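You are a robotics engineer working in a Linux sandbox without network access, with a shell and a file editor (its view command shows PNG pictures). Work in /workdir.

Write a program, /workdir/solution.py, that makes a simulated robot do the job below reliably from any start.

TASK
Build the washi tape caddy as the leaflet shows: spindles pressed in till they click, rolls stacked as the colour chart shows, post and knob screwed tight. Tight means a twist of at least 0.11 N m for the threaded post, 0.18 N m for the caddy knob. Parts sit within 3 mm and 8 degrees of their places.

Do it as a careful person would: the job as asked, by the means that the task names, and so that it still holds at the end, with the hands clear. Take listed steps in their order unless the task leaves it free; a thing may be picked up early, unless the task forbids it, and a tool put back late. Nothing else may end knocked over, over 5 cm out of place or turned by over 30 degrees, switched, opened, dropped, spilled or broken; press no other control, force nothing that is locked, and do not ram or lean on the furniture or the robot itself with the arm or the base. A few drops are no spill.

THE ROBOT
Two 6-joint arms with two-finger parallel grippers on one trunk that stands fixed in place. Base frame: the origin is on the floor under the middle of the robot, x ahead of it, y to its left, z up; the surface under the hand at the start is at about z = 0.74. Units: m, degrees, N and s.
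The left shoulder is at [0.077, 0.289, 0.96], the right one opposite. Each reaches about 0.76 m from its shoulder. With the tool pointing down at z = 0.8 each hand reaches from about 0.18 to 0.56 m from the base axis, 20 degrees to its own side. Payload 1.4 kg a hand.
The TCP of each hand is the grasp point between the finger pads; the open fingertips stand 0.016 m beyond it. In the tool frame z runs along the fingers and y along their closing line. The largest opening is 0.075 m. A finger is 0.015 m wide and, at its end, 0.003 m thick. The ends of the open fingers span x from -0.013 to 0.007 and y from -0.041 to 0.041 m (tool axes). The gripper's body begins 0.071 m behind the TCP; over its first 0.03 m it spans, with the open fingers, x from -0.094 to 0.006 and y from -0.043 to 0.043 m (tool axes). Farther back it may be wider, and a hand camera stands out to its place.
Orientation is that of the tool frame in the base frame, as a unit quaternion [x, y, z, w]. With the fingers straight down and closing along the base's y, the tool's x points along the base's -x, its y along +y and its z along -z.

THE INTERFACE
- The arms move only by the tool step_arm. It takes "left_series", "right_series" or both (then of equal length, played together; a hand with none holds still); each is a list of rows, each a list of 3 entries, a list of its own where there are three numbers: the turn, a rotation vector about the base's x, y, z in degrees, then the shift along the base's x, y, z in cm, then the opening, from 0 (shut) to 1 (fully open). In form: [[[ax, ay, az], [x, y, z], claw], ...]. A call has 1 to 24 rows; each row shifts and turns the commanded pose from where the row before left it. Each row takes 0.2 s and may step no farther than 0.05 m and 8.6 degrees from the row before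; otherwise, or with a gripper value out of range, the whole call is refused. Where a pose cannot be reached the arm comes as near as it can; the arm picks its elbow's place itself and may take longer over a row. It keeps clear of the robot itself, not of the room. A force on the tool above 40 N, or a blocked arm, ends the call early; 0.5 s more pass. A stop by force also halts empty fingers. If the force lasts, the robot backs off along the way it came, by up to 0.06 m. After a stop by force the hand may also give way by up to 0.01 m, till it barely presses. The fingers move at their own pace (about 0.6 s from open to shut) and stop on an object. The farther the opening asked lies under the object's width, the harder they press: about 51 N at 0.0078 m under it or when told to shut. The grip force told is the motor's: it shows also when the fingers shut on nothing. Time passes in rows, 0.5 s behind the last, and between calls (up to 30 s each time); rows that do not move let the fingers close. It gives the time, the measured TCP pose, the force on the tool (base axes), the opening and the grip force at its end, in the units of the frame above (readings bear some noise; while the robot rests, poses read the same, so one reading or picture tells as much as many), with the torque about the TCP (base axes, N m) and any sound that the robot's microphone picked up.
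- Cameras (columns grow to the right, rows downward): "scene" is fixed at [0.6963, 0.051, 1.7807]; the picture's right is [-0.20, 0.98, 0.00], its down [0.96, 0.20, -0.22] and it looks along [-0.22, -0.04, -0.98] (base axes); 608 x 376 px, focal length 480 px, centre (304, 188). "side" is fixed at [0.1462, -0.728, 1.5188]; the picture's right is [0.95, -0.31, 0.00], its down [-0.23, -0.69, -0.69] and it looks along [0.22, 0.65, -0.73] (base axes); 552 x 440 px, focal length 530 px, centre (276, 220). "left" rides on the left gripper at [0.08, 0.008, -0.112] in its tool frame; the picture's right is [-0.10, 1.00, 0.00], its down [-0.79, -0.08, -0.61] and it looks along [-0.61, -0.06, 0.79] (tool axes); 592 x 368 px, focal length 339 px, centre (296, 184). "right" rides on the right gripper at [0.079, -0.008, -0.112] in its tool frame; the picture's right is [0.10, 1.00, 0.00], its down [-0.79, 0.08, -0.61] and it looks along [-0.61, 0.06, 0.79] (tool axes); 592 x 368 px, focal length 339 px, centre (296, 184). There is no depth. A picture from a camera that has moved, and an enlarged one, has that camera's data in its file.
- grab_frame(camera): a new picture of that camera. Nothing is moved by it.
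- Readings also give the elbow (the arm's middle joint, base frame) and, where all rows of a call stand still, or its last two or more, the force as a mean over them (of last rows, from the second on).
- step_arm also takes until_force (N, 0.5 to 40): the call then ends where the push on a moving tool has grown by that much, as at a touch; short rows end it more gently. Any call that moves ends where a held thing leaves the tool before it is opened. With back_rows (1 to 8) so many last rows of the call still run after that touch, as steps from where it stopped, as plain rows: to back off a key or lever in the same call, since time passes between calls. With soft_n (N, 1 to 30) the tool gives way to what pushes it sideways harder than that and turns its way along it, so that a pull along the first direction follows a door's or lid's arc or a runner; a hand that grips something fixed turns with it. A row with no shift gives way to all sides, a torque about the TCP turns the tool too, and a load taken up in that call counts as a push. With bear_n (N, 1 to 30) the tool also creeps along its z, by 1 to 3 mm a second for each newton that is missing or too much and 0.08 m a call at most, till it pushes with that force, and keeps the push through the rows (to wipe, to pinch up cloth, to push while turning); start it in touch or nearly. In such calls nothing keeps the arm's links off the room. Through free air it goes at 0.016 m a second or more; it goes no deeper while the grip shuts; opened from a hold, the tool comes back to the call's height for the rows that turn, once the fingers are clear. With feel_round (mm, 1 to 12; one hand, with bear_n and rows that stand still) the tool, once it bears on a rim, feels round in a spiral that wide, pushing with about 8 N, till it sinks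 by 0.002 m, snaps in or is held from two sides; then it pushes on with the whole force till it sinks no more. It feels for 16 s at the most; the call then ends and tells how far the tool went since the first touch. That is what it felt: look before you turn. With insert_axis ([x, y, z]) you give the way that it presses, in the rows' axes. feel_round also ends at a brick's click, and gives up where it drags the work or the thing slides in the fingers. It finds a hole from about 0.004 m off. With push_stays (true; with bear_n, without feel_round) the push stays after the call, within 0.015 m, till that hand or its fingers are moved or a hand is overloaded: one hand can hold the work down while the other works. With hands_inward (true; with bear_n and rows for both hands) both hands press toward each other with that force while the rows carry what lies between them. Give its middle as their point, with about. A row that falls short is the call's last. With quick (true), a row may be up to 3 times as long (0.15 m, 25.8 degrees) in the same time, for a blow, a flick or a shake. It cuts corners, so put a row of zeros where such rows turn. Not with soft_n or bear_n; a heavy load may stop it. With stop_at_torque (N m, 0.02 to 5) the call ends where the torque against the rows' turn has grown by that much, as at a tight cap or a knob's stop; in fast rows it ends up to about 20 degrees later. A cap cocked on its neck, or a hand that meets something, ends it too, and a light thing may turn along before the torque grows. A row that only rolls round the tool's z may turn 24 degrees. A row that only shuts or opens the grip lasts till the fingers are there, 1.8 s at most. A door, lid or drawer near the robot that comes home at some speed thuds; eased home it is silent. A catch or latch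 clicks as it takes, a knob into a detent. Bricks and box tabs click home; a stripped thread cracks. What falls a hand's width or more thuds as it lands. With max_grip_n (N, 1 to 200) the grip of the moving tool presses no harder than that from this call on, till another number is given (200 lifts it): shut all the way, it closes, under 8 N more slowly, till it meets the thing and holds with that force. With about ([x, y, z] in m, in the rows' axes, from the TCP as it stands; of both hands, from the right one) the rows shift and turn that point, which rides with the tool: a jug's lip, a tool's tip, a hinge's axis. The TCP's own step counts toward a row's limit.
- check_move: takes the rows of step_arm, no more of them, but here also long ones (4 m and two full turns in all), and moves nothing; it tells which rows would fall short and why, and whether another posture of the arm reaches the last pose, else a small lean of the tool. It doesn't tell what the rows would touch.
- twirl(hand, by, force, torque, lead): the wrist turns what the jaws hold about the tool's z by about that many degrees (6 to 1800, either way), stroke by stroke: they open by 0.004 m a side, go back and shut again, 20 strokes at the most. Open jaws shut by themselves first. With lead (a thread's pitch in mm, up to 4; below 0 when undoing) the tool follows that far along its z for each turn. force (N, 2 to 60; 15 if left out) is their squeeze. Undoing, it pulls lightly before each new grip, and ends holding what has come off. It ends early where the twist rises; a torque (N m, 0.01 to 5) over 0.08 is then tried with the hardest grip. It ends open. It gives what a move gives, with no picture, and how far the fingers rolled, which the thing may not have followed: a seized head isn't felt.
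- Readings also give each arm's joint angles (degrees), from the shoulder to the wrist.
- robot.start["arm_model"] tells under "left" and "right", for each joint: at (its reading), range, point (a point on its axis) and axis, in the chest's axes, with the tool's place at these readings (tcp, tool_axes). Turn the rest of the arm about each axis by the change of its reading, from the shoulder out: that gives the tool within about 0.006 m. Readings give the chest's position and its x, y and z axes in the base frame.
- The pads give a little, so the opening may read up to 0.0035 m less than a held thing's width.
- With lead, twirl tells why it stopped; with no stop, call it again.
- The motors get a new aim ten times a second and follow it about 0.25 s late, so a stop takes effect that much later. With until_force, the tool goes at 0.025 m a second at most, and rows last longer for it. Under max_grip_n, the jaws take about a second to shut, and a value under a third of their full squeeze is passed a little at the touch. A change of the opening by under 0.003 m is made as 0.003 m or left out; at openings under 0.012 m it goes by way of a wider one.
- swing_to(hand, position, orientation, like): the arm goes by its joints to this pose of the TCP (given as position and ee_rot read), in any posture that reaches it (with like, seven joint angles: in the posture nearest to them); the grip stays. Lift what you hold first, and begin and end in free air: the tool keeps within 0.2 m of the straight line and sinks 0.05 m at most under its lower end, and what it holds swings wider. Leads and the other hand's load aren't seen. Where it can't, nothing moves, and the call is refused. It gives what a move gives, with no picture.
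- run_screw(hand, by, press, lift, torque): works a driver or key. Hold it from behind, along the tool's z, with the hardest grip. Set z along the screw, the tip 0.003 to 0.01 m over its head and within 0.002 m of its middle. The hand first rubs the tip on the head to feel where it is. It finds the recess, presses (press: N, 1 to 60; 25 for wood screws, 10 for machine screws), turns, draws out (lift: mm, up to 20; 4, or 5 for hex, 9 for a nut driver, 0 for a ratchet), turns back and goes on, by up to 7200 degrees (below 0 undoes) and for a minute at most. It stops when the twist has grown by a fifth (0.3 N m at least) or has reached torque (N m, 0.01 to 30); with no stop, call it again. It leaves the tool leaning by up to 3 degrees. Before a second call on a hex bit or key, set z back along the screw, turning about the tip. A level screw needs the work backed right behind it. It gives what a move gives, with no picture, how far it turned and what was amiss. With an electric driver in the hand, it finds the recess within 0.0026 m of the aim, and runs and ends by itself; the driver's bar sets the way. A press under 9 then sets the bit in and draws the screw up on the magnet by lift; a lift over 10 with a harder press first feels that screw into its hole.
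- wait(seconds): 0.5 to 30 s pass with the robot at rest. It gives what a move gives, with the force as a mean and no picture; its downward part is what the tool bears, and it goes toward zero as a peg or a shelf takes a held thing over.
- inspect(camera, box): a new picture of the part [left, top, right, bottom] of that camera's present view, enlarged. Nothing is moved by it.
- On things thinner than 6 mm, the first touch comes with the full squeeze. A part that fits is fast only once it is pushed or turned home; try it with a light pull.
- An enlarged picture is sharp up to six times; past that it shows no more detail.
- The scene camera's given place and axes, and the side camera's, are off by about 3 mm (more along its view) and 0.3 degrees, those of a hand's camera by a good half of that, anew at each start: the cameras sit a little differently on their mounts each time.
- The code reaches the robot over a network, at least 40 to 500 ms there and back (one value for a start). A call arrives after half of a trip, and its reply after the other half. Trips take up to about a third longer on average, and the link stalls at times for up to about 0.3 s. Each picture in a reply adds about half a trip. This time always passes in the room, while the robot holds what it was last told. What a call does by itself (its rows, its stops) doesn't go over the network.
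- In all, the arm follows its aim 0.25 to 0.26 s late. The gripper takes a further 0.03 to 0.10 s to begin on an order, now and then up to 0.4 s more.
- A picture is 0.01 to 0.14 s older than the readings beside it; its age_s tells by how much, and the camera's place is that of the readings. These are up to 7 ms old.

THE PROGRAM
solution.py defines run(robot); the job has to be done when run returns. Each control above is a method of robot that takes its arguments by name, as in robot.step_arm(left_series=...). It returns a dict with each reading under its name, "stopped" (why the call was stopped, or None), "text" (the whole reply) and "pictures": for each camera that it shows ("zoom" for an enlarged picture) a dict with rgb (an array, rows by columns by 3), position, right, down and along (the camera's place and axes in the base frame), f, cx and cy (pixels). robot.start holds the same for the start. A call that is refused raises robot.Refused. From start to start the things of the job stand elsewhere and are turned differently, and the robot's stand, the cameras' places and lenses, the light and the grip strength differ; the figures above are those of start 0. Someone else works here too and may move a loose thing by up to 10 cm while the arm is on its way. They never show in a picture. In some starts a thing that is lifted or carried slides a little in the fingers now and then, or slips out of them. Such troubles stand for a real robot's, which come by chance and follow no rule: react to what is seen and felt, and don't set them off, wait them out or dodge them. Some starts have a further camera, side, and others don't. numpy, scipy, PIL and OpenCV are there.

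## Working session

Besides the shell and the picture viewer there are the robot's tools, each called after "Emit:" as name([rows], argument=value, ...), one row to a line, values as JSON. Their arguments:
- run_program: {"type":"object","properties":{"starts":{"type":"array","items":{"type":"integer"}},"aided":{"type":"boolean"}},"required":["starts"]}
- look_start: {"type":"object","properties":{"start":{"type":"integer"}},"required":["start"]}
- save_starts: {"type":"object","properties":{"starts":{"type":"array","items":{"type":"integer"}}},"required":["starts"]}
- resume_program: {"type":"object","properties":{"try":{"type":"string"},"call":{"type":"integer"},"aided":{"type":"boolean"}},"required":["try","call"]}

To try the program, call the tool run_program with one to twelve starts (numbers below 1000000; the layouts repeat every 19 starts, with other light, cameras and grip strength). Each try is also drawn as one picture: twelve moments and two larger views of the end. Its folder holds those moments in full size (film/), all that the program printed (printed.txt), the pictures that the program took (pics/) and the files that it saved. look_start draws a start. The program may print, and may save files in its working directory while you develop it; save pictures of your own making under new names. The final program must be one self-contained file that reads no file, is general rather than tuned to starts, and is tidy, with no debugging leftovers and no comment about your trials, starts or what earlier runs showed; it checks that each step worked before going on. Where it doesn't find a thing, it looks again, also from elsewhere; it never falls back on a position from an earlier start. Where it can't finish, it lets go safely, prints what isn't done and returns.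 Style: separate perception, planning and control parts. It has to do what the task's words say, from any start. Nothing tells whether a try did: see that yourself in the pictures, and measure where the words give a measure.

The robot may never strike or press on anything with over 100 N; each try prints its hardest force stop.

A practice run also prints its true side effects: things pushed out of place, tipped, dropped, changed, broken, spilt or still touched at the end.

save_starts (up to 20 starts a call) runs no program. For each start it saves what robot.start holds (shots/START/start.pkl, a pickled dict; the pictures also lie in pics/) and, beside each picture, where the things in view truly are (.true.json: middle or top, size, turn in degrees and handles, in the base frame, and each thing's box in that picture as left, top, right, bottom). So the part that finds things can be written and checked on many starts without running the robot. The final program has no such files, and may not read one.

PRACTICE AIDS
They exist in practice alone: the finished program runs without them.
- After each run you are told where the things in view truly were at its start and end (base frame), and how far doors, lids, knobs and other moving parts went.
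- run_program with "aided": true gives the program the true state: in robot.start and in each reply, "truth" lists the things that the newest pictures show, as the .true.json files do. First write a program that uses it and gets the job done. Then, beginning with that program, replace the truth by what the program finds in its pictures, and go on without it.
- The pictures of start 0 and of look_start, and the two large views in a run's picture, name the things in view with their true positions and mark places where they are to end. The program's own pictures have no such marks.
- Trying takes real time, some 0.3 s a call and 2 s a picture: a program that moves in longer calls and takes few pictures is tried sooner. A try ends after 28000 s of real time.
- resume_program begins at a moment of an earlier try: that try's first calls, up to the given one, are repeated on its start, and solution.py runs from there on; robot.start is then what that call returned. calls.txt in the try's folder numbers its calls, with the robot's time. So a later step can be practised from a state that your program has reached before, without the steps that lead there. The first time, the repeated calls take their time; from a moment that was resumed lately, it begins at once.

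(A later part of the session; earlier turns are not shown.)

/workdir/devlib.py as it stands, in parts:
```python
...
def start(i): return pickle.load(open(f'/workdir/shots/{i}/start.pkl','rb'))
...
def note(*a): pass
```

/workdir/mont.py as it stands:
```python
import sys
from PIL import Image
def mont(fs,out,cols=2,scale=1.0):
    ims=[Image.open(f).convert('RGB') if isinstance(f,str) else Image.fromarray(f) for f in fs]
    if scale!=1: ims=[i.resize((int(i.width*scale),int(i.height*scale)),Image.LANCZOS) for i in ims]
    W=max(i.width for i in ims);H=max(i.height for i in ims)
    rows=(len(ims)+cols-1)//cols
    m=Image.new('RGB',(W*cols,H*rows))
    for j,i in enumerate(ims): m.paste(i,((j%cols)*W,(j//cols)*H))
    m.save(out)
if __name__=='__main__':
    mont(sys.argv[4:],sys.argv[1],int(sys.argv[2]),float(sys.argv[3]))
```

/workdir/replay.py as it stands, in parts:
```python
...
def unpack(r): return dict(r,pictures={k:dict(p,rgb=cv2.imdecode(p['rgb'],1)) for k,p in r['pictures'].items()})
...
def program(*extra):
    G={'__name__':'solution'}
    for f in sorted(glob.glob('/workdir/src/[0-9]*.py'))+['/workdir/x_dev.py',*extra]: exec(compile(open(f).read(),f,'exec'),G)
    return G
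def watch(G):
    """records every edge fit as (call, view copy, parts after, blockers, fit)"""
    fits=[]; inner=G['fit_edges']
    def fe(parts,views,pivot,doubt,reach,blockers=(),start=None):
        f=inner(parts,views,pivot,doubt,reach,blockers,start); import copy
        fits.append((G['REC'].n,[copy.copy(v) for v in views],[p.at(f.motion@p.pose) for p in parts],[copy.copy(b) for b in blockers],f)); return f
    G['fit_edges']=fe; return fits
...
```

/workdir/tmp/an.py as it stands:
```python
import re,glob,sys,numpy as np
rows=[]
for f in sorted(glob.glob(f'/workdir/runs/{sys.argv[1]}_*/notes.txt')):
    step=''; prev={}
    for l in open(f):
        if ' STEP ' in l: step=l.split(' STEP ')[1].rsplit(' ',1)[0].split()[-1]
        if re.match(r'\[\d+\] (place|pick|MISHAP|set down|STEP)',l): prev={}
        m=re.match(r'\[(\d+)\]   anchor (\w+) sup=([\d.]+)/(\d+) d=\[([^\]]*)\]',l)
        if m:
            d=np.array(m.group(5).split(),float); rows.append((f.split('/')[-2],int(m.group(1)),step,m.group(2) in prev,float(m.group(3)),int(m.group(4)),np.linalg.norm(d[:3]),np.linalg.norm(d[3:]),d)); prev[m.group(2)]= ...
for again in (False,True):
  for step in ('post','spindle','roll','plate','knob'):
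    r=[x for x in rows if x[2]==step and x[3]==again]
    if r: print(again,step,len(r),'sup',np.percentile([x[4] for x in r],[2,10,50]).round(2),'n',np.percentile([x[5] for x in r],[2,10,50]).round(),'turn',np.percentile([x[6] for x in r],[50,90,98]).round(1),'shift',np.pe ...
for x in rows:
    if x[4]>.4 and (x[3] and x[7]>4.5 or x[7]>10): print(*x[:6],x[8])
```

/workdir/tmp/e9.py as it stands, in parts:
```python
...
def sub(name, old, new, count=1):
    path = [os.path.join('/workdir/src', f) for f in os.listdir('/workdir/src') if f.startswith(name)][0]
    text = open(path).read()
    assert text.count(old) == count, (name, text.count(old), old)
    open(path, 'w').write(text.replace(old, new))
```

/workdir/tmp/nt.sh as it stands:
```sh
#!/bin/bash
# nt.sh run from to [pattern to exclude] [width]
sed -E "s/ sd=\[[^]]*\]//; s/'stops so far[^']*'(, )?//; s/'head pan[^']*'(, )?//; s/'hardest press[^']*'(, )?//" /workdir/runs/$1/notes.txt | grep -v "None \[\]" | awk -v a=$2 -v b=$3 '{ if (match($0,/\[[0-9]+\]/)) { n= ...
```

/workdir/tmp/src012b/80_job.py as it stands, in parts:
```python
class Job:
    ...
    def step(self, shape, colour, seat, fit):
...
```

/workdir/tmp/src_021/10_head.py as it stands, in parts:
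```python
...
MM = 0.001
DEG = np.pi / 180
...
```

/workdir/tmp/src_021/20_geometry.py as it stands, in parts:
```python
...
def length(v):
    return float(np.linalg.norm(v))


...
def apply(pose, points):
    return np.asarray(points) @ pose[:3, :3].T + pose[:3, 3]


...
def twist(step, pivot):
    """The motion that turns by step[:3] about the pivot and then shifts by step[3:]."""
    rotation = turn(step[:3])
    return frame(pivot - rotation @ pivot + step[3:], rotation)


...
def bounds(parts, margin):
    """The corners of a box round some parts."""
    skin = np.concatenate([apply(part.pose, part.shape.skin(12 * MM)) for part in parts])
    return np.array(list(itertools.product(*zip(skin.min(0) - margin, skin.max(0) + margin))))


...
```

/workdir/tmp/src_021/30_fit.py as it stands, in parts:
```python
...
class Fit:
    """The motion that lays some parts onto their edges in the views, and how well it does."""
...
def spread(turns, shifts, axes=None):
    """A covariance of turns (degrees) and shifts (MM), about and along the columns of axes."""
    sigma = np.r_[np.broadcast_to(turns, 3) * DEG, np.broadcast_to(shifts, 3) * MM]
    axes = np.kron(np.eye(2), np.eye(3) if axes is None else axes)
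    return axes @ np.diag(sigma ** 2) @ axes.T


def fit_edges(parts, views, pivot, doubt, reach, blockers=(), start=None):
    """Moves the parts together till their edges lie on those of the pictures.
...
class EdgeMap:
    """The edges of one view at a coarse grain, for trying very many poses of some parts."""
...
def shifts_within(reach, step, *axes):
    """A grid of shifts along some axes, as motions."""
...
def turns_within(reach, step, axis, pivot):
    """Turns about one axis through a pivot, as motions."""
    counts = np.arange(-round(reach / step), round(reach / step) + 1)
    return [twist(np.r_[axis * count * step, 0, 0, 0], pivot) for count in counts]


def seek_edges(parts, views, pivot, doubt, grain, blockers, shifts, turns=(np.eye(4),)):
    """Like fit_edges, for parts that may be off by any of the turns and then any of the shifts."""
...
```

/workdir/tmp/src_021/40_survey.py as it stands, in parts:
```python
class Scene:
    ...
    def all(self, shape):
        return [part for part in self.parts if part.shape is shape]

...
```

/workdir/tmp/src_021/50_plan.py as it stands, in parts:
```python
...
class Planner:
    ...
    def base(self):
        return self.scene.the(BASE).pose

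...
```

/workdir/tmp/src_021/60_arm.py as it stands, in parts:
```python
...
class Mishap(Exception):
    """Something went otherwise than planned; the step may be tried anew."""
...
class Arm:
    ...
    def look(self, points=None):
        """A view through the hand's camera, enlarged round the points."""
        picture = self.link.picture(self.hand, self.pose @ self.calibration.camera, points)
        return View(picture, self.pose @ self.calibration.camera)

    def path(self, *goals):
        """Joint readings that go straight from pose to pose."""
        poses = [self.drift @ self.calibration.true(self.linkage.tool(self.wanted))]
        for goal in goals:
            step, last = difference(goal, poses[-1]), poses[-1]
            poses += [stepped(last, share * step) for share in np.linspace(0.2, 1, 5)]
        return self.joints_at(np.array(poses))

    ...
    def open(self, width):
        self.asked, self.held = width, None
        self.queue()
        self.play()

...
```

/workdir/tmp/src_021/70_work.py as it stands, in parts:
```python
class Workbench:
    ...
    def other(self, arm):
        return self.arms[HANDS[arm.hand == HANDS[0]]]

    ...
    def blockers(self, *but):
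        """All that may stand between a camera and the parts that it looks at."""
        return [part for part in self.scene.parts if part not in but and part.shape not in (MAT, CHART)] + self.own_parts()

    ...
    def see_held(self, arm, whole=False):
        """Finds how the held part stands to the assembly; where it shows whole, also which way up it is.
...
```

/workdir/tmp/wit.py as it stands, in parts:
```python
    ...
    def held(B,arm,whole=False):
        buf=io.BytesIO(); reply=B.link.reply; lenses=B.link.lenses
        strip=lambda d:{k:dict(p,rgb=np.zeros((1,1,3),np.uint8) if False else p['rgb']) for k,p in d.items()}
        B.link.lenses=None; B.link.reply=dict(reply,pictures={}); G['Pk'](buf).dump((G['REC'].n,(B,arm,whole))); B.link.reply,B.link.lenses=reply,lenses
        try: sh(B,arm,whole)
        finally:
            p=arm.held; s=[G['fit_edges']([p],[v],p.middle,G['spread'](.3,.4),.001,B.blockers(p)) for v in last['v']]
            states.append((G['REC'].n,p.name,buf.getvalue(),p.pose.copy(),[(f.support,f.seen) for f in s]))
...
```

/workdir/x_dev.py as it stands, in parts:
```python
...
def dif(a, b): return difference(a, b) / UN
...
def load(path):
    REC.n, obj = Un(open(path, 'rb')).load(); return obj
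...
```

Emit:
resume_program(try="021_start66", call=678, aided=true)

```text
start 66: the program ran to its end; ended at 1385 s after 18 calls; force stops 0; side effects: none; picture: runs/022_start66/film.png
truly, at the start (base frame, m): black washi roll middle [0.511, 0.31, 0.756], turned -40.0 degrees; brown washi roll middle [0.201, 0.092, 0.747], turned 104.0 degrees; grey washi roll middle [0.214, -0.074, 0.747], turned 79.0 degrees; white washi roll middle [0.323, -0.378, 0.756], turned -102.0 degrees; red washi roll middle [0.232, 0.308, 0.752], turned -88.0 degrees; orange washi roll middle [0.295, 0.188, 0.756], turned -35.0 degrees; yellow washi roll middle [0.431, 0.244, 0.756], turned -50.0 degrees; pink washi roll middle [0.191, -0.267, 0.747], turned 139.0 degrees; purple washi roll middle [0.336, -0.261, 0.756], turned 152.0 degrees; blue washi roll middle [0.18, -0.175, 0.747], turned -8.0 degrees; teal washi roll middle [0.327, 0.091, 0.756], turned -54.0 degrees; green washi roll middle [0.423, 0.139, 0.756], turned -163.0 degrees; three-armed plate middle [0.489, -0.27, 0.761], turned -90.0 degrees; threaded post middle [0.51, -0.155, 0.79], turned 90.0 degrees; spindle middle [0.436, 0.419, 0.752], turned 93.0 degrees; spindle middle [0.234, 0.198, 0.757], turned 142.0 degrees
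truly, at the end (base frame, m): black washi roll middle [0.483, -0.021, 0.774], turned -105.0 degrees; brown washi roll middle [0.485, -0.021, 0.789], turned 55.0 degrees; grey washi roll middle [0.485, -0.021, 0.804], turned 54.0 degrees; white washi roll middle [0.485, -0.022, 0.819], turned -156.0 degrees; red washi roll middle [0.416, 0.017, 0.774], turned -12.0 degrees; orange washi roll middle [0.417, 0.017, 0.789], turned -4.0 degrees; yellow washi roll middle [0.419, 0.018, 0.804], turned 1.0 degrees; pink washi roll middle [0.418, 0.019, 0.819], turned 49.0 degrees; purple washi roll middle [0.417, -0.06, 0.774], turned 42.0 degrees; blue washi roll middle [0.418, -0.059, 0.789], turned -47.0 degrees; teal washi roll middle [0.418, -0.06, 0.804], turned 87.0 degrees; green washi roll middle [0.418, -0.059, 0.819], turned 125.0 degrees; three-armed plate middle [0.451, -0.021, 0.837], turned -90.0 degrees; threaded post middle [0.439, -0.021, 0.808], turned 111.0 degrees; spindle middle [0.417, 0.018, 0.799], turned 98.0 degrees; spindle middle [0.416, -0.06, 0.799], turned -58.0 degrees
 {'name': 'spindle', 'centre': [0.417, 0.018, 0.799], 'size': [0.023, 0.023, 0.084], 'yaw': 98.0, 'tilt': 0, 'foot_top_z': [0.757, 0.841]}
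    {'name': 'spindle', 'centre': [0.484, -0.022, 0.799], 'size': [0.023, 0.023, 0.084], 'yaw': -68.0, 'tilt': 0, 'foot_top_z': [0.757, 0.841]}
held [0. 0. 0. 0. 0. 0.] [-3.4, -1.8, -0.2] 0.0304 None
push 5 [-0.   -0.   -0.   -0.07 -0.52 -0.99] [1.7, 2.0, 7.3] 0.0304 None
push 10 [ 0.06  0.14  0.03 -0.25 -0.54 -2.09] [-4.4, -1.6, 11.8] 0.0304 None
push 15 [-0.01  0.24  0.13 -0.34 -0.76 -2.72] [-0.2, 1.2, 17.2] 0.0304 None
push 20 [ 0.1   0.28  0.16 -0.93 -0.67 -3.8 ] [-2.2, -2.1, 21.4] 0.0304 None
push 0 [ 0.14  0.17  0.15  0.31  0.06 -0.17] [0.6, 1.2, 1.8] 0.0304 None
left
    {'name': 'three-armed plate', 'centre': [0.451, -0.021, 0.837], 'size': [0.11, 0.1, 0.008], 'yaw': -90.0, 'tilt': 0, 'foot_top_z': [0.833, 0.841]}
    {'name': 'threaded post', 'centre': [0.439, -0.021, 0.808], 'size': [0.02, 0.02, 0.082], 'yaw': 111.0, 'tilt': 0, 'foot_top_z': [0.767, 0.849]}
    {'name': 'spindle', 'centre': [0.417, 0.018, 0.799], 'size': [0.023, 0.023, 0.084], 'yaw': 98.0, 'tilt': 0, 'foot_top_z': [0.757, 0.841]}
    {'name': 'spindle', 'centre': [0.416, -0.06, 0.799], 'size': [0.023, 0.023, 0.084], 'yaw': -58.0, 'tilt': 0, 'foot_top_z': [0.757, 0.841]}
right
    {'name': 'three-armed plate', 'centre': [0.451, -0.021, 0.837], 'size': [0.11, 0.1, 0.008], 'yaw': -90.0, 'tilt': 0, 'foot_top_z': [0.833, 0.841]}
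    {'name': 'threaded post', 'centre': [0.439, -0.021, 0.808], 'size': [0.02, 0.02, 0.082], 'yaw': 111.0, 'tilt': 0, 'foot_top_z': [0.767, 0.849]}
    {'name': 'spindle', 'centre': [0.417, 0.018, 0.799], 'size': [0.023, 0.023, 0.084], 'yaw': 98.0, 'tilt': 0, 'foot_top_z': [0.757, 0.841]}
    {'name': 'spindle', 'centre': [0.416, -0.06, 0.799], 'size': [0.023, 0.023, 0.084], 'yaw': -58.0, 'tilt': 0, 'foot_top_z': [0.757, 0.841]}
scene
    {'name': 'three-armed plate', 'centre': [0.451, -0.021, 0.837], 'size': [0.11, 0.1, 0.008], 'yaw': -90.0, 'tilt': 0, 'foot_top_z': [0.833, 0.841]}
    {'name': 'threaded post', 'centre': [0.439, -0.021, 0.808], 'size': [0.02, 0.02, 0.082], 'yaw': 111.0, 'tilt': 0, 'foot_top_z': [0.767, 0.849]}
    {'name': 'spindle', 'centre': [0.417, 0.018, 0.799], 'size': [0.023, 0.023, 0.084], 'yaw': 98.0, 'tilt': 0, 'foot_top_z': [0.757, 0.841]}
    {'name': 'spindle', 'centre': [0.416, -0.06, 0.799], 'size': [0.023, 0.023, 0.084], 'yaw': -58.0, 'tilt': 0, 'foot_top_z': [0.757, 0.841]}
calls 696 cpu 3
```

```bash
cd /workdir; tail -2 tmp/w2.txt | cut -c1-900; cat replay.py | head -70; python tmp/an.py 021 | tail -30
```

```text
021_start75 exc the plate has failed 9 times
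021_start75 42 [(498, 'plate', [(np.float64(0.75), 226), (np.float64(0.19), 236)]), (501, 'plate', [(np.float64(0.74), 240), (np.float64(0.13), 240)]), (504, 'plate', [(np.float64(0.71), 239), (np.float64(0.14), 233)])]
"""usage: from replay import *; G=program('x_1.py'); play(G,'runs/009_start0')"""
import os; os.environ['OMP_NUM_THREADS']='1'; os.environ['OPENBLAS_NUM_THREADS']='1'
import glob,pickle,cv2,numpy as np,sys
from mont import mont
def unpack(r): return dict(r,pictures={k:dict(p,rgb=cv2.imdecode(p['rgb'],1)) for k,p in r['pictures'].items()})
class End(BaseException): pass
Refused=type("Refused",(Exception,),{})
class Replay:
    replay=True; Refused=Refused
    def __init__(s,folder,skip=0,stop=10**9): s.log=pickle.load(open(folder+'/record.pkl','rb')); s.k=skip; s.stop=stop; s.start=unpack(s.log[0][2])
    def __getattr__(s,name):
        def f(**a):
            s.k+=1
            if s.k>=min(len(s.log),s.stop): raise End('end of record')
            if s.log[s.k][0]!=name and {name,s.log[s.k][0]}!={'inspect','grab_frame'}: raise End(f'diverged at {s.k}: {name} vs {s.log[s.k][0]}')
            r=unpack(s.log[s.k][2])
            if r['pictures']: p=list(r['pictures'].values())[0]; r['pictures']={'zoom':p,a['camera']:p}
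            return r
        return f
def program(*extra):
    G={'__name__':'solution'}
    for f in sorted(glob.glob('/workdir/src/[0-9]*.py'))+['/workdir/x_dev.py',*extra]: exec(compile(open(f).read(),f,'exec'),G)
    return G
def watch(G):
    """records every edge fit as (call, view copy, parts after, blockers, fit)"""
    fits=[]; inner=G['fit_edges']
    def fe(parts,views,pivot,doubt,reach,blockers=(),start=None):
        f=inner(parts,views,pivot,doubt,reach,blockers,start); import copy
        fits.append((G['REC'].n,[copy.copy(v) for v in views],[p.at(f.motion@p.pose) for p in parts],[copy.copy(b) for b in blockers],f)); return f
    G['fit_edges']=fe; return fits
def overlay(G,item,k=0):
    n,views,parts,blockers,f=item; v=views[k]; im=v.rgb.copy(); rows=G['visible_edges'](parts,v.eye,blockers); rows=rows[v.shows(rows[:,:3])]
    for u in v.project(rows[:,:3]): cv2.circle(im,(int(u[0]),int(u[1])),1,(0,255,255),-1)
    cv2.putText(im,f'{n} {parts[0].name} {f.support:.2f}',(4,16),0,.55,(255,0,0),2); return im
def play(G,folder,**k):
    try: G['run'](Replay(folder,**k))
    except End as e: print(e)
False post 25 sup [0.65 0.68 0.82] n [ 84. 126. 227.] turn [0.5 1.2 1.4] shift [2.9 5.3 7.7 8. ]
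False spindle 59 sup [0.58 0.62 0.73] n [ 55. 215. 419.] turn [0.6 1.6 2. ] shift [3.5 5.3 7.  8.4]
False roll 211 sup [0.54 0.58 0.69] n [161. 252. 719.] turn [0.5 1.1 1.7] shift [3.  5.7 7.4 8.3]
False plate 34 sup [0.45 0.51 0.6 ] n [ 110.  211. 1295.] turn [0.6 0.9 1.1] shift [3.6 5.7 6.3 6.5]
False knob 17 sup [0.46 0.52 0.59] n [318. 411. 587.] turn [0.6 1.  1.4] shift [3.9 6.3 6.5 6.5]
True post 42 sup [0.74 0.79 0.94] n [ 89. 116. 124.] turn [0.3 1.9 2.9] shift [1.1 2.1 2.8 2.9]
True spindle 136 sup [0.57 0.62 0.72] n [125. 208. 304.] turn [0.4 1.3 2.5] shift [ 1.2  2.8  6.  18.1]
True roll 301 sup [0.52 0.57 0.67] n [209. 279. 658.] turn [0.2 0.6 1. ] shift [1.1 2.5 4.2 6.1]
True plate 59 sup [0.41 0.47 0.6 ] n [ 51.  76. 247.] turn [0.3 1.2 2. ] shift [1.2 3.6 7.4 8.4]
True knob 35 sup [0.44 0.47 0.56] n [176. 287. 550.] turn [0.3 0.9 2. ] shift [1.6 3.6 5.2 6. ]
021_start41 701 knob True 0.5 468 [-0.04 -0.17 -0.13 -0.78  4.65  1.29]
021_start42 520 plate True 0.47 235 [ 0.18  0.67  1.23 -2.79 -1.62  3.66]
021_start42 528 plate True 0.62 37 [-0.01  0.39  1.99  7.12  1.04 -4.27]
021_start42 660 knob True 0.51 428 [-0.03 -0.49  0.38  5.74 -1.56  0.52]
021_start44 259 roll True 0.57 313 [-0.02  0.02  0.32 -0.72 -4.1   2.15]
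021_start44 295 roll True 0.56 386 [ 0.08 -0.33  0.69 -3.73  0.68  2.78]
021_start48 507 plate True 0.66 50 [-0.11  0.43  0.58  6.51  0.71 -3.57]
021_start49 500 roll True 0.44 392 [-0.04  0.   -2.31 -5.51  1.09  2.27]
021_start59 245 spindle True 0.52 261 [ 0.12  0.26 -3.76  4.32 -1.59  2.02]
021_start66 206 spindle True 0.62 308 [-0.05 -0.07  0.31  3.92 -2.76 -0.39]
021_start66 209 spindle True 0.58 233 [ 0.03  0.16 -1.07 -4.17  4.14 -0.18]
021_start66 221 spindle True 0.65 285 [ 0.04 -0.03 -0.13  6.08 -3.44 -0.46]
021_start66 227 spindle True 0.6 303 [-0.13 -0.21 -1.48 -5.34  1.45  2.32]
021_start66 230 spindle True 0.71 275 [ 0.04  0.01  0.72  5.16 -1.45 -1.79]
021_start66 233 spindle True 0.6 237 [ 0.07  0.18  0.67 -4.33  4.21  0.49]
021_start66 240 spindle True 0.72 218 [ -0.43  -0.55  -0.55  14.71 -10.25  -2.55]
021_start66 307 roll True 0.55 296 [-0.06  0.16 -0.66 -2.97 -0.71  3.59]
021_start75 498 plate True 0.47 113 [-0.06  0.02 -2.03  1.96  1.09  6.96]
```

```bash
cd /workdir; cat > tmp/wit2.py <<'EOF'
import sys,glob; sys.path.insert(0,'/workdir')
from replay import *
for f in sorted(glob.glob('/workdir/tmp/wit_021*.pkl')):
    run=f.split('wit_')[1][:-4]; S=pickle.load(open(f,'rb')); log=pickle.load(open(f'/workdir/runs/{run}/record.pkl','rb'))
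    out=[(n,name,b,pose,s,log[n-1:n+1]) for n,name,b,pose,s in S]
    assert all(l[0] in('inspect','grab_frame') for o in out for l in o[-1])
    pickle.dump((log[0],out),open(f'/workdir/tmp/held_{run}.pkl','wb')); del log
EOF
python tmp/wit2.py; ls -la tmp/held_*
cat > tmp/hv.py <<'EOF'
"""hv.py [runs] : see_held of the present src on the stored situations"""
import sys,glob,io,time; sys.path.insert(0,'/workdir')
from replay import *
np.set_printoptions(precision=2,suppress=True,linewidth=200)
class Short(Replay):
    def __init__(s,start,log): s.log=[None]+list(log); s.k=0; s.stop=99; s.start=start
def situations(G,runs,only=None):
    for run in runs:
        first,S=pickle.load(open(f'/workdir/tmp/held_021_start{run}.pkl','rb')); start=unpack(first[2])
        for n,name,b,pose,s,log in S:
            if only and not only(run,n,name): continue
            def fresh():
                R=Short(start,log); G['REC']=G['Rec'].__new__(G['Rec']); r=G['REC']; r.robot,r.start,r.Refused,r.log,r.n=R,start,Refused,[],0; r.pack=lambda x:None
                r.n,(B,arm,whole)=G['Un'](io.BytesIO(b)).load(); B.link.lenses=start['pictures']; G['LOG'].seek(0); G['LOG'].truncate(); return B,arm,whole
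            yield run,n,name,pose,s,fresh
ALL=[39,41,42,44,48,49,55,59,62,66,70,75]
EOF
cat > tmp/h1.py <<'EOF'
from hv import *
G=program(); globals().update({k:v for k,v in G.items() if not k.startswith('__')})
runs=[int(a) for a in sys.argv[1:]]
for run,n,name,pose,s,fresh in situations(G,runs):
    B,arm,whole=fresh()
    if not arm.anchored: continue
    part=arm.held; side=B.watch(B.other(arm),[part]); own=arm.look(np.r_[bounds([part],10*MM),bounds([B.base],2*MM)])
    centre=B.base.pose[:3,3]; bl=B.blockers(*B.assembly)
    near=fit_edges(B.assembly,[own],centre,spread([.3,.3,.7],1.5),3*MM,bl)
    mid=fit_edges(B.assembly,[own],centre,spread([.4,.4,1.5],3),7*MM,bl)
    wide=seek_edges(B.assembly,[own],centre,spread([.4,.4,1.5],3),2*MM,bl,shifts_within(12*MM,3*MM,X,Y,Z),turns_within(4*DEG,4*DEG,Z,centre))
    d=lambda f:(apply(f.motion,part.middle)-part.middle)/MM
    if max(length(d(near)-d(mid)),length(d(near)-d(wide)))>1.5:
        print(run,n,name,*[f'| {f.support:.2f}/{f.seen} m{f.merit:.1f} {d(f).round(1)}' for f in (near,mid,wide)],flush=True)
EOF
cd tmp; (python h1.py 75 66 42 44 48 49 > h1a.txt 2>&1 &) ; python h1.py 39 41 55 59 62 70 > h1b.txt 2>&1; sleep 15; cat h1a.txt h1b.txt
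```

```text
-rw-r--r-- 1 agent agent 34325908 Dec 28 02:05 tmp/held_021_start39.pkl
-rw-r--r-- 1 agent agent 38179629 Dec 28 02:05 tmp/held_021_start41.pkl
-rw-r--r-- 1 agent agent 36167046 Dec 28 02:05 tmp/held_021_start42.pkl
-rw-r--r-- 1 agent agent 35363176 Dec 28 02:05 tmp/held_021_start44.pkl
-rw-r--r-- 1 agent agent 35273057 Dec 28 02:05 tmp/held_021_start48.pkl
-rw-r--r-- 1 agent agent 38004970 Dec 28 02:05 tmp/held_021_start49.pkl
-rw-r--r-- 1 agent agent 33420530 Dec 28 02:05 tmp/held_021_start55.pkl
-rw-r--r-- 1 agent agent 32917769 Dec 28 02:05 tmp/held_021_start59.pkl
-rw-r--r-- 1 agent agent 31346321 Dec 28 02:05 tmp/held_021_start62.pkl
-rw-r--r-- 1 agent agent 42072291 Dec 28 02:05 tmp/held_021_start66.pkl
-rw-r--r-- 1 agent agent 38374560 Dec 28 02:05 tmp/held_021_start70.pkl
-rw-r--r-- 1 agent agent 32990819 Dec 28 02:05 tmp/held_021_start75.pkl
75 498 plate | 0.59/77 m3.8 [ 1.   0.7 -0.3] | 0.49/74 m2.9 [-0.4  0.8  0.2] | 0.47/113 m3.4 [2.  1.2 7. ]
75 501 plate | 0.46/97 m3.0 [-0.5 -0.9  1.8] | 0.46/97 m3.1 [-0.6 -0.8  2. ] | 0.33/213 m2.6 [-0.  -0.2 11.4]
75 504 plate | 0.46/122 m3.4 [-1.8  0.5  1.8] | 0.46/118 m3.4 [-1.8  0.5  1.8] | 0.28/243 m2.0 [3.7 1.4 9.9]
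66 206 spindle | 0.56/266 m6.6 [0.1 0.  0.2] | 0.55/265 m6.6 [0.1 0.2 0.2] | 0.62/308 m8.3 [ 3.7 -2.8 -0.4]
66 209 spindle | 0.46/250 m4.9 [-0.3  1.8 -0.8] | 0.58/233 m6.5 [-3.4  4.5 -0.1] | 0.57/238 m6.5 [-5.5  4.3 -0.4]
66 218 spindle | 0.60/247 m7.1 [-0.2 -0.  -0.4] | 0.64/288 m8.3 [ 0.5  0.5 -0.4] | 0.64/287 m8.3 [ 5.2 -3.6 -1.2]
66 221 spindle | 0.62/286 m8.0 [1.4 0.4 0.1] | 0.58/251 m6.9 [ 0.3 -0.   0.1] | 0.65/285 m8.5 [ 6.1 -3.4 -0.4]
66 224 spindle | 0.64/300 m8.5 [-1.7 -0.  -0.4] | 0.56/259 m6.5 [-5.2  2.4 -0. ] | 0.63/299 m8.4 [-1.2 -0.4 -0.4]
66 227 spindle | 0.54/301 m6.8 [-6.8 -0.5  2. ] | 0.55/265 m6.5 [-4.2  1.1  2. ] | 0.60/303 m7.9 [-4.5  2.1  2.2]
66 230 spindle | 0.61/245 m7.2 [ 0.9  1.1 -1.3] | 0.61/246 m7.2 [ 0.5  0.9 -1.3] | 0.71/275 m9.3 [ 4.7 -1.8 -1.8]
66 233 spindle | 0.56/233 m6.3 [0.9 0.9 0.1] | 0.60/237 m6.9 [-4.7  3.9  0.6] | 0.55/268 m6.6 [-4.8  3.7  0.6]
66 535 plate | 0.53/100 m3.8 [ 0.3 -1.8  2.9] | 0.52/101 m3.7 [ 0.1 -1.8  3.2] | 0.29/148 m1.7 [-11.8  -4.5   4.5]
66 538 plate | 0.65/73 m4.3 [-0.9  1.1 -0.1] | 0.67/73 m4.4 [-0.9  1.1 -0.1] | 0.26/180 m1.5 [ 0.2  1.7 14.2]
66 541 plate | 0.71/95 m5.4 [ 0.  -0.2  0.1] | 0.72/96 m5.6 [ 0.1 -0.2  0.1] | 0.34/185 m2.6 [4.9 1.  4. ]
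42 517 plate | 0.37/281 m3.7 [ 0.5  1.8 -0.6] | 0.41/282 m4.4 [-0.3  2.6 -1.2] | 0.47/284 m5.4 [ 0.6  3.2 -2.2]
42 520 plate | 0.42/226 m4.1 [-0.3 -0.9  1. ] | 0.47/235 m4.9 [-1.8 -1.9  3.6] | 0.29/238 m2.1 [-10.4  -5.5   5.3]
42 523 plate | 0.54/213 m5.6 [ 1.6 -1.5 -0.2] | 0.55/212 m5.9 [ 1.6 -1.5 -0.1] | 0.45/215 m4.4 [ 4.4 -0.6 -3.5]
44 479 plate | 0.55/292 m6.8 [ 0.1 -1.1  0.7] | 0.55/294 m6.8 [ 0.1 -1.2  0.7] | 0.50/299 m6.0 [ 4.2  0.1 -2.9]
48 207 spindle | 0.76/213 m9.0 [ 0.8  0.8 -0.2] | 0.77/213 m9.0 [ 0.8  0.8 -0.2] | 0.37/263 m3.5 [  0.   -0.5 -11.2]
48 287 brown roll | 0.51/322 m6.5 [ 1.  -0.1 -0.2] | 0.65/322 m9.0 [ 0.  -2.1  0.8] | 0.59/329 m8.0 [-0.  -2.1  0.8]
48 496 plate | 0.66/58 m3.9 [ 0.6 -0.  -0.4] | 0.63/58 m3.7 [ 0.6  0.1 -0.1] | 0.34/88 m1.8 [5.3 1.4 7.4]
48 499 plate | 0.69/69 m4.5 [-0.7  0.5 -0.9] | 0.68/71 m4.4 [-0.7  0.5 -0.9] | 0.33/124 m2.1 [12.8 -6.1  1.8]
48 502 plate | 0.71/86 m5.2 [-0.1  0.7 -0.1] | 0.73/86 m5.4 [-0.2  0.7 -0. ] | 0.32/153 m2.1 [-0.6  0.6  5.6]
49 172 spindle | 0.61/221 m6.8 [0.  0.4 0.1] | 0.53/212 m5.6 [ 0.2  4.3 -0.8] | 0.57/227 m6.3 [ 0.  -1.3  0. ]
49 175 spindle | 0.55/238 m6.1 [ 0.8  0.8 -1.1] | 0.50/240 m5.4 [ 1.2  6.6 -1.4] | 0.62/243 m7.3 [ 0.9  5.8 -1.7]
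49 181 spindle | 0.62/225 m7.0 [ 0.3 -0.8 -1.1] | 0.64/224 m7.3 [ 0.3 -1.7 -1.1] | 0.66/224 m7.6 [ 0.2 -3.4 -1.1]
49 184 spindle | 0.62/228 m7.2 [-0.3  0.3  0.1] | 0.59/225 m6.7 [-0.2  2.   0.2] | 0.67/221 m7.7 [-0.4 -2.   0.1]
39 200 spindle | 0.68/237 m8.1 [ 0.7  2.4 -0.1] | 0.68/237 m8.2 [ 0.9  2.9 -0.1] | 0.40/260 m4.0 [  2.8  -7.3 -11.5]
41 198 spindle | 0.65/343 m9.3 [-1.3  2.1 -1.9] | 0.80/343 m12.0 [-1.8  2.7 -0.1] | 0.79/343 m11.9 [-1.9  2.7 -0.2]
59 64 post | 0.79/103 m6.5 [0.8 0.5 0.1] | 0.79/103 m6.5 [0.8 0.4 0.1] | 0.37/124 m2.5 [ 9.  -2.6  9.4]
59 67 post | 0.84/115 m7.4 [-0.   1.  -0.1] | 0.83/116 m7.4 [ 0.   1.1 -0.1] | 0.30/130 m1.7 [-5.6 -7.5  5.8]
59 164 spindle | 0.86/139 m8.3 [ 0.2  1.8 -0.8] | 0.88/139 m8.7 [ 0.2  2.  -0.7] | 0.87/141 m8.6 [ 0.2 -1.2 -0.7]
59 232 spindle | 0.20/323 m1.0 [0. 1. 0.] | 0.61/305 m8.0 [0.1 3.2 0.2] | 0.62/305 m8.3 [0.3 3.1 0.2]
59 385 orange roll | 0.15/612 m0.1 [2.  0.7 0.6] | 0.64/608 m12.1 [-2.   3.6  0.4] | 0.62/608 m11.6 [-2.   3.6  0.4]
62 199 spindle | 0.63/230 m7.2 [0.  0.6 0.2] | 0.62/228 m7.0 [-0.3  0.6  0.2] | 0.30/270 m2.4 [ -1.2  -1.3 -10.5]
70 208 spindle | 0.57/262 m6.8 [-0.5 -0.4 -0.4] | 0.57/263 m6.8 [-0.5 -0.4 -0.4] | 0.30/314 m2.7 [ 5.7 -2.4 -9. ]
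```

```bash
cd /workdir/tmp; cat e9.py | head -20; cat > e20.py <<'EOF'
from e9 import sub
sub('30', '''    def __init__(self, motion, pivot, covariance, support, seen):
        self.motion, self.pivot, self.covariance = motion, pivot, covariance
        self.support, self.seen = support, seen

    @property
    def merit(self):
        """For choosing between fits: how far the support is from being chance."""
        return (self.support - EdgeMap.CHANCE) * np.sqrt(self.seen)
''', '''    def __init__(self, motion, pivot, covariance, supports):
        """supports: for each view, how well each of its edge points meets an edge."""
        self.motion, self.pivot, self.covariance = motion, pivot, covariance
        self.seen = sum(map(len, supports))
        self.support = sum(map(np.sum, supports)) / max(self.seen, 1)
        self.disputed = any(len(points) > 60 and points.mean() < 0.25 for points in supports)

    @property
    def merit(self):
        """For choosing between fits: how far the support is from being chance."""
        return (self.support - EdgeMap.CHANCE) * np.sqrt(self.seen)


def best_of(*fits):
    return max(fits, key=lambda fit: fit.merit)


def likelier(near, wide, parts):
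    """The fit of some parts near where they should be, unless the one from a wide search is much better."""
    marks = bounds(parts, 0.0)
    apart = np.linalg.norm(apply(wide.motion, marks) - apply(near.motion, marks), axis=1).max()
    wide.seen = min(wide.seen, near.seen)
    return wide if wide.merit > near.merit * np.interp(apart, (3 * MM, 9 * MM), (1, 1.35)) else near
''')
sub('30', "return Fit(twist(step, pivot), pivot, doubt, 0.0, 0)", "return Fit(twist(step, pivot), pivot, doubt, [])")
sub('30', "normals, pulls, support = np.zeros((len(views), 6, 6)), np.zeros((len(views), 6)), 0.0", "normals, pulls, supports = np.zeros((len(views), 6, 6)), np.zeros((len(views), 6)), []")
sub('30', "support += np.minimum(2 * merits, 1).sum() / seen", "supports.append(np.minimum(2 * merits, 1))")
sub('30', "pivot + step[3:], covariance, support, seen)", "pivot + step[3:], covariance, supports)")
sub('30', "    return max(fits, key=lambda fit: fit.merit)\n\n\nclass" if False else "        fits.append(fit)\n    return max(fits, key=lambda fit: fit.merit)", "        fits.append(fit)\n    return best_of(*fits)")
sub('70', '''        fit = fit_edges(self.assembly, [view], centre, doubt, 7 * MM, blockers)
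        if fit.support < self.CLEAR:
''', '''        fit = best_of(*(fit_edges(self.assembly, [view], centre, doubt, reach, blockers) for reach in (2.5 * MM, 7 * MM)))
        if fit.support < self.CLEAR:
''')
sub('70', '''            fit = max(fit, wide, key=lambda fit: fit.merit)
        note("  anchor"''', '''            fit = likelier(fit, wide, self.assembly) if arm.anchored else best_of(fit, wide)
        note("  anchor"''')
sub('70', '''        marks = bounds([part], 0.0)
        apart = np.linalg.norm(apply(wide.motion, marks) - apply(near.motion, marks), axis=1).max()
        wide.seen = min(wide.seen, near.seen)
        fit = wide if wide.merit > near.merit * np.interp(apart, (3 * MM, 9 * MM), (1, 1.35)) else near
        note("  held", fit, "near" if fit is near else "wide", near.merit, wide.merit, apart / MM)
''', '''        fit = likelier(near, wide, [part])
        note("  held", fit, "near" if fit is near else "wide", near.merit, wide.merit, "DISPUTED" * fit.disputed)
''')
sub('70', "            fit = max(fit, wide, key=lambda fit: fit.merit)\n", "            fit = best_of(fit, wide)\n")
EOF
python e20.py; cd ..; grep -n "Fit(\|fit.merit\|\.merit" src/*.py | cut -c1-170
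```

```text
import os
def sub(name, old, new, count=1):
    path = [os.path.join('/workdir/src', f) for f in os.listdir('/workdir/src') if f.startswith(name)][0]
    text = open(path).read()
    assert text.count(old) == count, (name, text.count(old), old)
    open(path, 'w').write(text.replace(old, new))
src/30_fit.py:126:        self.merits = peak * clear * np.sqrt(mid / (mid.max(1, keepdims=True) + 1e-9))
src/30_fit.py:135:        merits = self.merits / (1 + (misses / width) ** 2) ** 2
src/30_fit.py:164:    return max(fits, key=lambda fit: fit.merit)
src/30_fit.py:172:    return wide if wide.merit > near.merit * np.interp(apart, (3 * MM, 9 * MM), (1, 1.35)) else near
src/30_fit.py:204:            return Fit(twist(step, pivot), pivot, doubt, [])
src/30_fit.py:219:    return Fit(twist(step, pivot), pivot + step[3:], covariance, supports)
src/70_work.py:186:            note("  reversed", fit.merit, "against", merit)
src/70_work.py:187:            if fit.support > self.SEEN and fit.merit > 1.04 * merit:
src/70_work.py:203:        note("  held", fit, "near" if fit is near else "wide", near.merit, wide.merit, "DISPUTED" * fit.disputed)
src/70_work.py:207:        if not (whole and self.see_reversed(seen, views, fit.merit, blockers)) and fit.support < self.SEEN:
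src/70_work.py:284:        if part.lying and bench.see_reversed(seen, [view], fit.merit, blockers):
```

```bash
cd /workdir/tmp; cat > h2.py <<'EOF'
from hv import *
G=program(); globals().update({k:v for k,v in G.items() if not k.startswith('__')})
runs=[int(a) for a in sys.argv[1:]]
F=G['Fit']; init=F.__init__
def keep(s,m,p,c,sup): init(s,m,p,c,sup); s.each=[(round(float(x.mean()),2),len(x)) for x in sup]
F.__init__=keep
lk=G['likelier']; last={}
def lik(a,b,parts): last['f']=lk(a,b,parts); return last['f']
G['likelier']=lik; lows=[]; t=time.process_time(); N=0
for run,n,name,pose,s,fresh in situations(G,runs):
    B,arm,whole=fresh(); N+=1
    try: B.see_held(arm,whole); msg=''
    except Mishap as e: msg=str(e)
    f=last['f']; d=dif(arm.held.pose,pose); lows.append(min([a for a,b in f.each if b>60] or [1]))
    if length(d[3:])>1 or f.disputed or msg or lows[-1]<.42: print(run,n,name,d.round(1),f.each,f.disputed,msg,flush=True)
print(N,np.percentile(lows,[0,1,5,50]),(time.process_time()-t)/N)
EOF
(python h2.py 75 66 42 44 48 49 > h1a.txt 2>&1 &) ; python h2.py 39 41 55 59 62 70 > h1b.txt 2>&1; sleep 25; cat h1a.txt h1b.txt
```

```text
75 498 plate [-0.8  0.  -1.6  1.2  0.6  7.4] [(0.76, 231), (0.69, 236)] False 
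75 501 plate [-0.  -0.2  1.4  0.2 -0.  -0.2] [(0.74, 240), (0.13, 241)] True 
75 504 plate [0. 0. 0. 0. 0. 0.] [(0.74, 239), (0.14, 239)] True 
66 206 spindle [ 0.1  0.8  1.3 -0.8 -1.5 -0.5] [(0.58, 137), (0.58, 146)] False 
66 221 spindle [ 0.   0.2  0.8 -0.3 -1.6 -0.1] [(0.42, 133), (0.69, 151)] False 
66 227 spindle [ 0.1  0.5 -5.2  1.3  3.1  0.5] [(0.51, 137), (0.63, 148)] False 
66 233 spindle [0. 0. 0. 0. 0. 0.] [(0.35, 113), (0.69, 128)] False 
44 155 spindle [-0.6  0.2  1.9  0.8  1.3 -0.7] [(0.72, 137), (0.83, 114)] False 
49 175 spindle [-0.1  0.2  3.8  0.8  1.4 -0.6] [(0.73, 122), (0.86, 136)] False 
290 [0.13 0.41 0.53 0.72] 1.3505614326413793
284 [0.46 0.5  0.57 0.73] 1.327653513693662
```

```bash
cd /workdir/tmp; cat > e21.py <<'EOF'
from e9 import sub
sub('70', "and fit.support < self.SEEN:\n            raise Mishap(f\"the {part.name} is not seen in the hand\")", "and (fit.support < self.SEEN or fit.disputed):\n            raise Mishap(f\"the {part.name} is not seen in the hand\")")
EOF
python e21.py; cd ..; tmp/nt.sh 021_start41 440 482 "follow" 170; echo; tmp/nt.sh 021_start44 468 492 "follow" 170
```

```text
[440] anchor right sup=0.67/598 d=[-0.03 0.13 -0.14 0.97 -1.58 -0.03]
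[440] seated sup=0.84/154 d=[ 0.01 -0.29 1.19 1.45 0.72 -25.62] [ 1.49 0.73 -0.12]
[440] CKPT 14 cpu 115.9
[440] STEP teal roll 872.6
[442] pick teal roll right 2.175 sup=0.81/152 d=[-0.13 -0.33 -0. 4.22 2.77 0.18]
[444] shut 0.0386 10.8 [ 0.35 -0.28 0.35 0.21 0.85 -0.33]
[446] place 1.856 lean 40
[449] anchor right sup=0.56/760 d=[ 0.03 -0.22 0.04 -1.54 3.13 -0.82]
[449] held sup=0.80/228 d=[-0.39 0.1 0.1 0.05 -1.23 0.36] near 9.864 9.749 0.14
[452] anchor right sup=0.58/799 d=[ 0.08 -0.07 -0.08 0.1 -0.42 0.63]
[452] held sup=0.76/226 d=[-0.42 -0.08 -0.19 0.04 0.18 -0.16] near 9.163 8.985 0.1958
[452] peck 0 before [ 1.16 0.24 -0.3 2.15 4.41 -23.35] after [ 0. 0. 0. 2.98 -0.61 -2.02] aside [0. 0.] [-5.9, -1.4, 0.6]
[455] anchor right sup=0.58/798 d=[-0.05 -0.08 0.14 0.07 -0.12 0.04]
[455] held sup=0.77/219 d=[-0.06 0.04 -0.02 0.02 -0.33 0.06] wide 9.12 9.123 0.1751
[455] peck 1 before [ 0.79 -0.39 0.03 -2.98 0.61 5.52] after [ 0. 0. 0. 3.39 -1.16 -1.5 ] aside [-0. 0.] [-3.3, 0.7, 1.2]
[458] anchor right sup=0.60/796 d=[ 0.02 0.01 0.19 -0.96 1.1 0.23]
[458] held sup=0.75/220 d=[ 0.1 -0.05 -0.14 0. 0.09 0.01] near 8.939 8.647 0.1099
[458] peck 2 before [ 0.16 -0.26 0.2 -3.39 1.16 5. ] after [ 0. 0. 0. 3.35 -1.26 -1.33] aside [ 0. -0.] [1.0, -0.1, 1.1]
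[461] anchor right sup=0.60/785 d=[-0.08 0.03 0.26 -0.2 0.52 0.02]
[461] held sup=0.74/226 d=[-0.18 -0.02 0.05 0.04 -0.16 -0. ] wide 8.928 8.941 0.2463
[461] peck 3 before [ 0.01 -0.08 0.3 -3.35 1.26 4.83] after [ 0. 0. 0. 2.98 -1.2 -0.41] aside [0. 0.] [0.1, -0.7, 1.6]
[464] anchor right sup=0.59/770 d=[-0.04 0.01 -0. -0.4 -0.55 -0.31]
[464] held sup=0.75/230 d=[ 0.01 0.16 -0.12 -0.04 0.31 -0.06] near 9.035 8.889 0.1613
[464] peck 4 before [ 0.19 -0.05 0.36 -2.98 1.2 3.91] after [ 0. 0. 0. -2.33 -0.24 -1. ] aside [-4.9 -0.69] [-9.1, -1.2, -0.1]
[467] anchor right sup=0.60/796 d=[ 0.09 -0.01 -0.27 1.02 -0.82 0.22]
[467] held sup=0.76/220 d=[ 0.42 -0.05 0.03 0.09 -0.64 0.23] near 9.053 8.79 0.1326
[467] peck 5 before [-0.05 -0.52 -0.21 2.33 0.24 4.5 ] after [ 0. 0. 0. 5.67 -3.23 0.47] aside [ 4.05 -2.84] [-0.2, -0.3, 1.2]
[470] anchor right sup=0.59/783 d=[-0.04 -0.04 0.03 -0.89 1.44 0.26]
[470] held sup=0.73/222 d=[-0.2 -0.05 -0.26 -0.06 0.32 -0.1 ] near 8.629 8.448 0.2973
[470] peck 6 before [-0.49 -0.24 -0.51 -5.67 3.23 3.03] after [ 0. 0. 0. 2.8 -1.78 -0.44] aside [-0. 0.] [1.6, 0.0, 0.8]
[473] anchor right sup=0.58/761 d=[ 0.08 0.02 -0.01 0.62 -1.12 -0.55]
[473] held sup=0.77/222 d=[0.23 0.07 0. 0.05 0.07 0.01] near 9.226 8.962 0.08505
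[473] peck 7 before [-0.29 -0.19 0. -2.8 1.78 3.94] after [ 0. 0. 0. -0.59 -2.56 0.76] aside [-2.55 -4.24] [0.3, -0.9, 1.0]
[476] anchor right sup=0.61/773 d=[-0.06 0.07 0.18 -0.09 0.06 0.45]
[476] held sup=0.74/220 d=[ 0.14 0.15 0.35 0.04 -0.53 0.17] near 8.752 8.616 0.1388
[476] peck 8 before [-0.53 -0.31 0.03 0.59 2.56 2.74] after [ 0. 0. 0. 7.8 -1.01 0.64] aside [4.76 1.36] [-0.5, 0.3, 2.5]
[479] anchor right sup=0.60/769 d=[ 0.05 -0.1 0.04 -0.48 1.21 -0.13]
[479] held sup=0.73/221 d=[-0.16 -0.15 -0.08 -0.05 0.2 -0.08] near 8.69 8.439 0.1013
[479] peck 9 before [-0.74 -0.4 0.2 -7.8 1.01 2.86] after [ 0. 0. 0. 3.36 -1.72 0.73] aside [-0. 0.] [-3.4, -0.2, 0.5]
[479] MISHAP the teal roll does not go on
[479] STEP teal roll 942.8
[480] set down teal roll [0.41 0. 0.75] 2.14 0 0

[468] pick plate right 1.399 sup=0.89/128 d=[-0.46 -0.34 -0.27 1.66 -3.54 -0.9 ]
[471] shut 0.0316 28 [ 0.14 0.01 -0.23 -0.07 -0.67 -0.89]
[473] place 1.042 lean 30
[476] anchor right sup=0.58/334 d=[-0.13 -0.31 -0.93 3.45 -5.12 -0.25]
[476] held sup=0.67/505 d=[-0.18 0.06 -0.26 -0.7 -0.11 0.69] near 11.6 11.51 0.1841
[476] align [ -0.16 -0.46 -0.83 6.11 -4.2 -17.94]
[479] anchor right sup=0.55/294 d=[ 0.21 0.11 0.42 -0.11 -0.81 0.67]
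[479] held sup=0.68/503 d=[-0.11 -0.12 -0.07 -0.65 -0.1 0.41] near 11.92 11.86 0.09602
[482] anchor right sup=0.59/237 d=[-0. 0.1 0.11 -0.5 -0.3 -0.72]
[482] held sup=0.68/501 d=[-0.17 3.17 0.22 -0.26 -0.02 0.44] wide 11.77 11.94 0.08653
[482] peck 0 before [ 0.49 0.02 0.3 1.81 -0.72 -1.02] after [ 0. 0. 0. 1.05 -0.77 0.21] aside [0. 0.] [1.1, 0.6, 5.8]
[485] anchor right sup=0.58/308 d=[ 0.05 -0.01 0.13 -1.02 2.01 -0.19]
[485] held sup=0.67/500 d=[-0.12 3.77 0.24 -0.23 0.01 0.42] wide 0.4993 11.52 5.473
[485] peck 1 before [ 0.25 -2.59 -0. -1.05 0.77 3.29] after [ 0. 0. 0. 1.5 -1.41 0.26] aside [-0. 0.] [0.5, -0.4, 5.6]
[488] anchor right sup=0.56/389 d=[ 0.02 -0.07 -0.13 -0.39 0.61 0.28]
[488] held sup=0.65/500 d=[-0.24 4.12 -0.03 -0.37 0.04 0.53] wide 0.3558 11.15 6.381
[488] peck 2 before [-0.25 -3.72 -0.36 -1.5 1.41 3.24] after [ 0. 0. 0. 2.11 -0.81 0.37] aside [ 0. -0.] [1.0, -1.5, 4.9]
[488] MISHAP the plate does not go on
[488] STEP plate 882.7
[489] set down plate [0.47 0.09 0.75] 9.753 0 0
```

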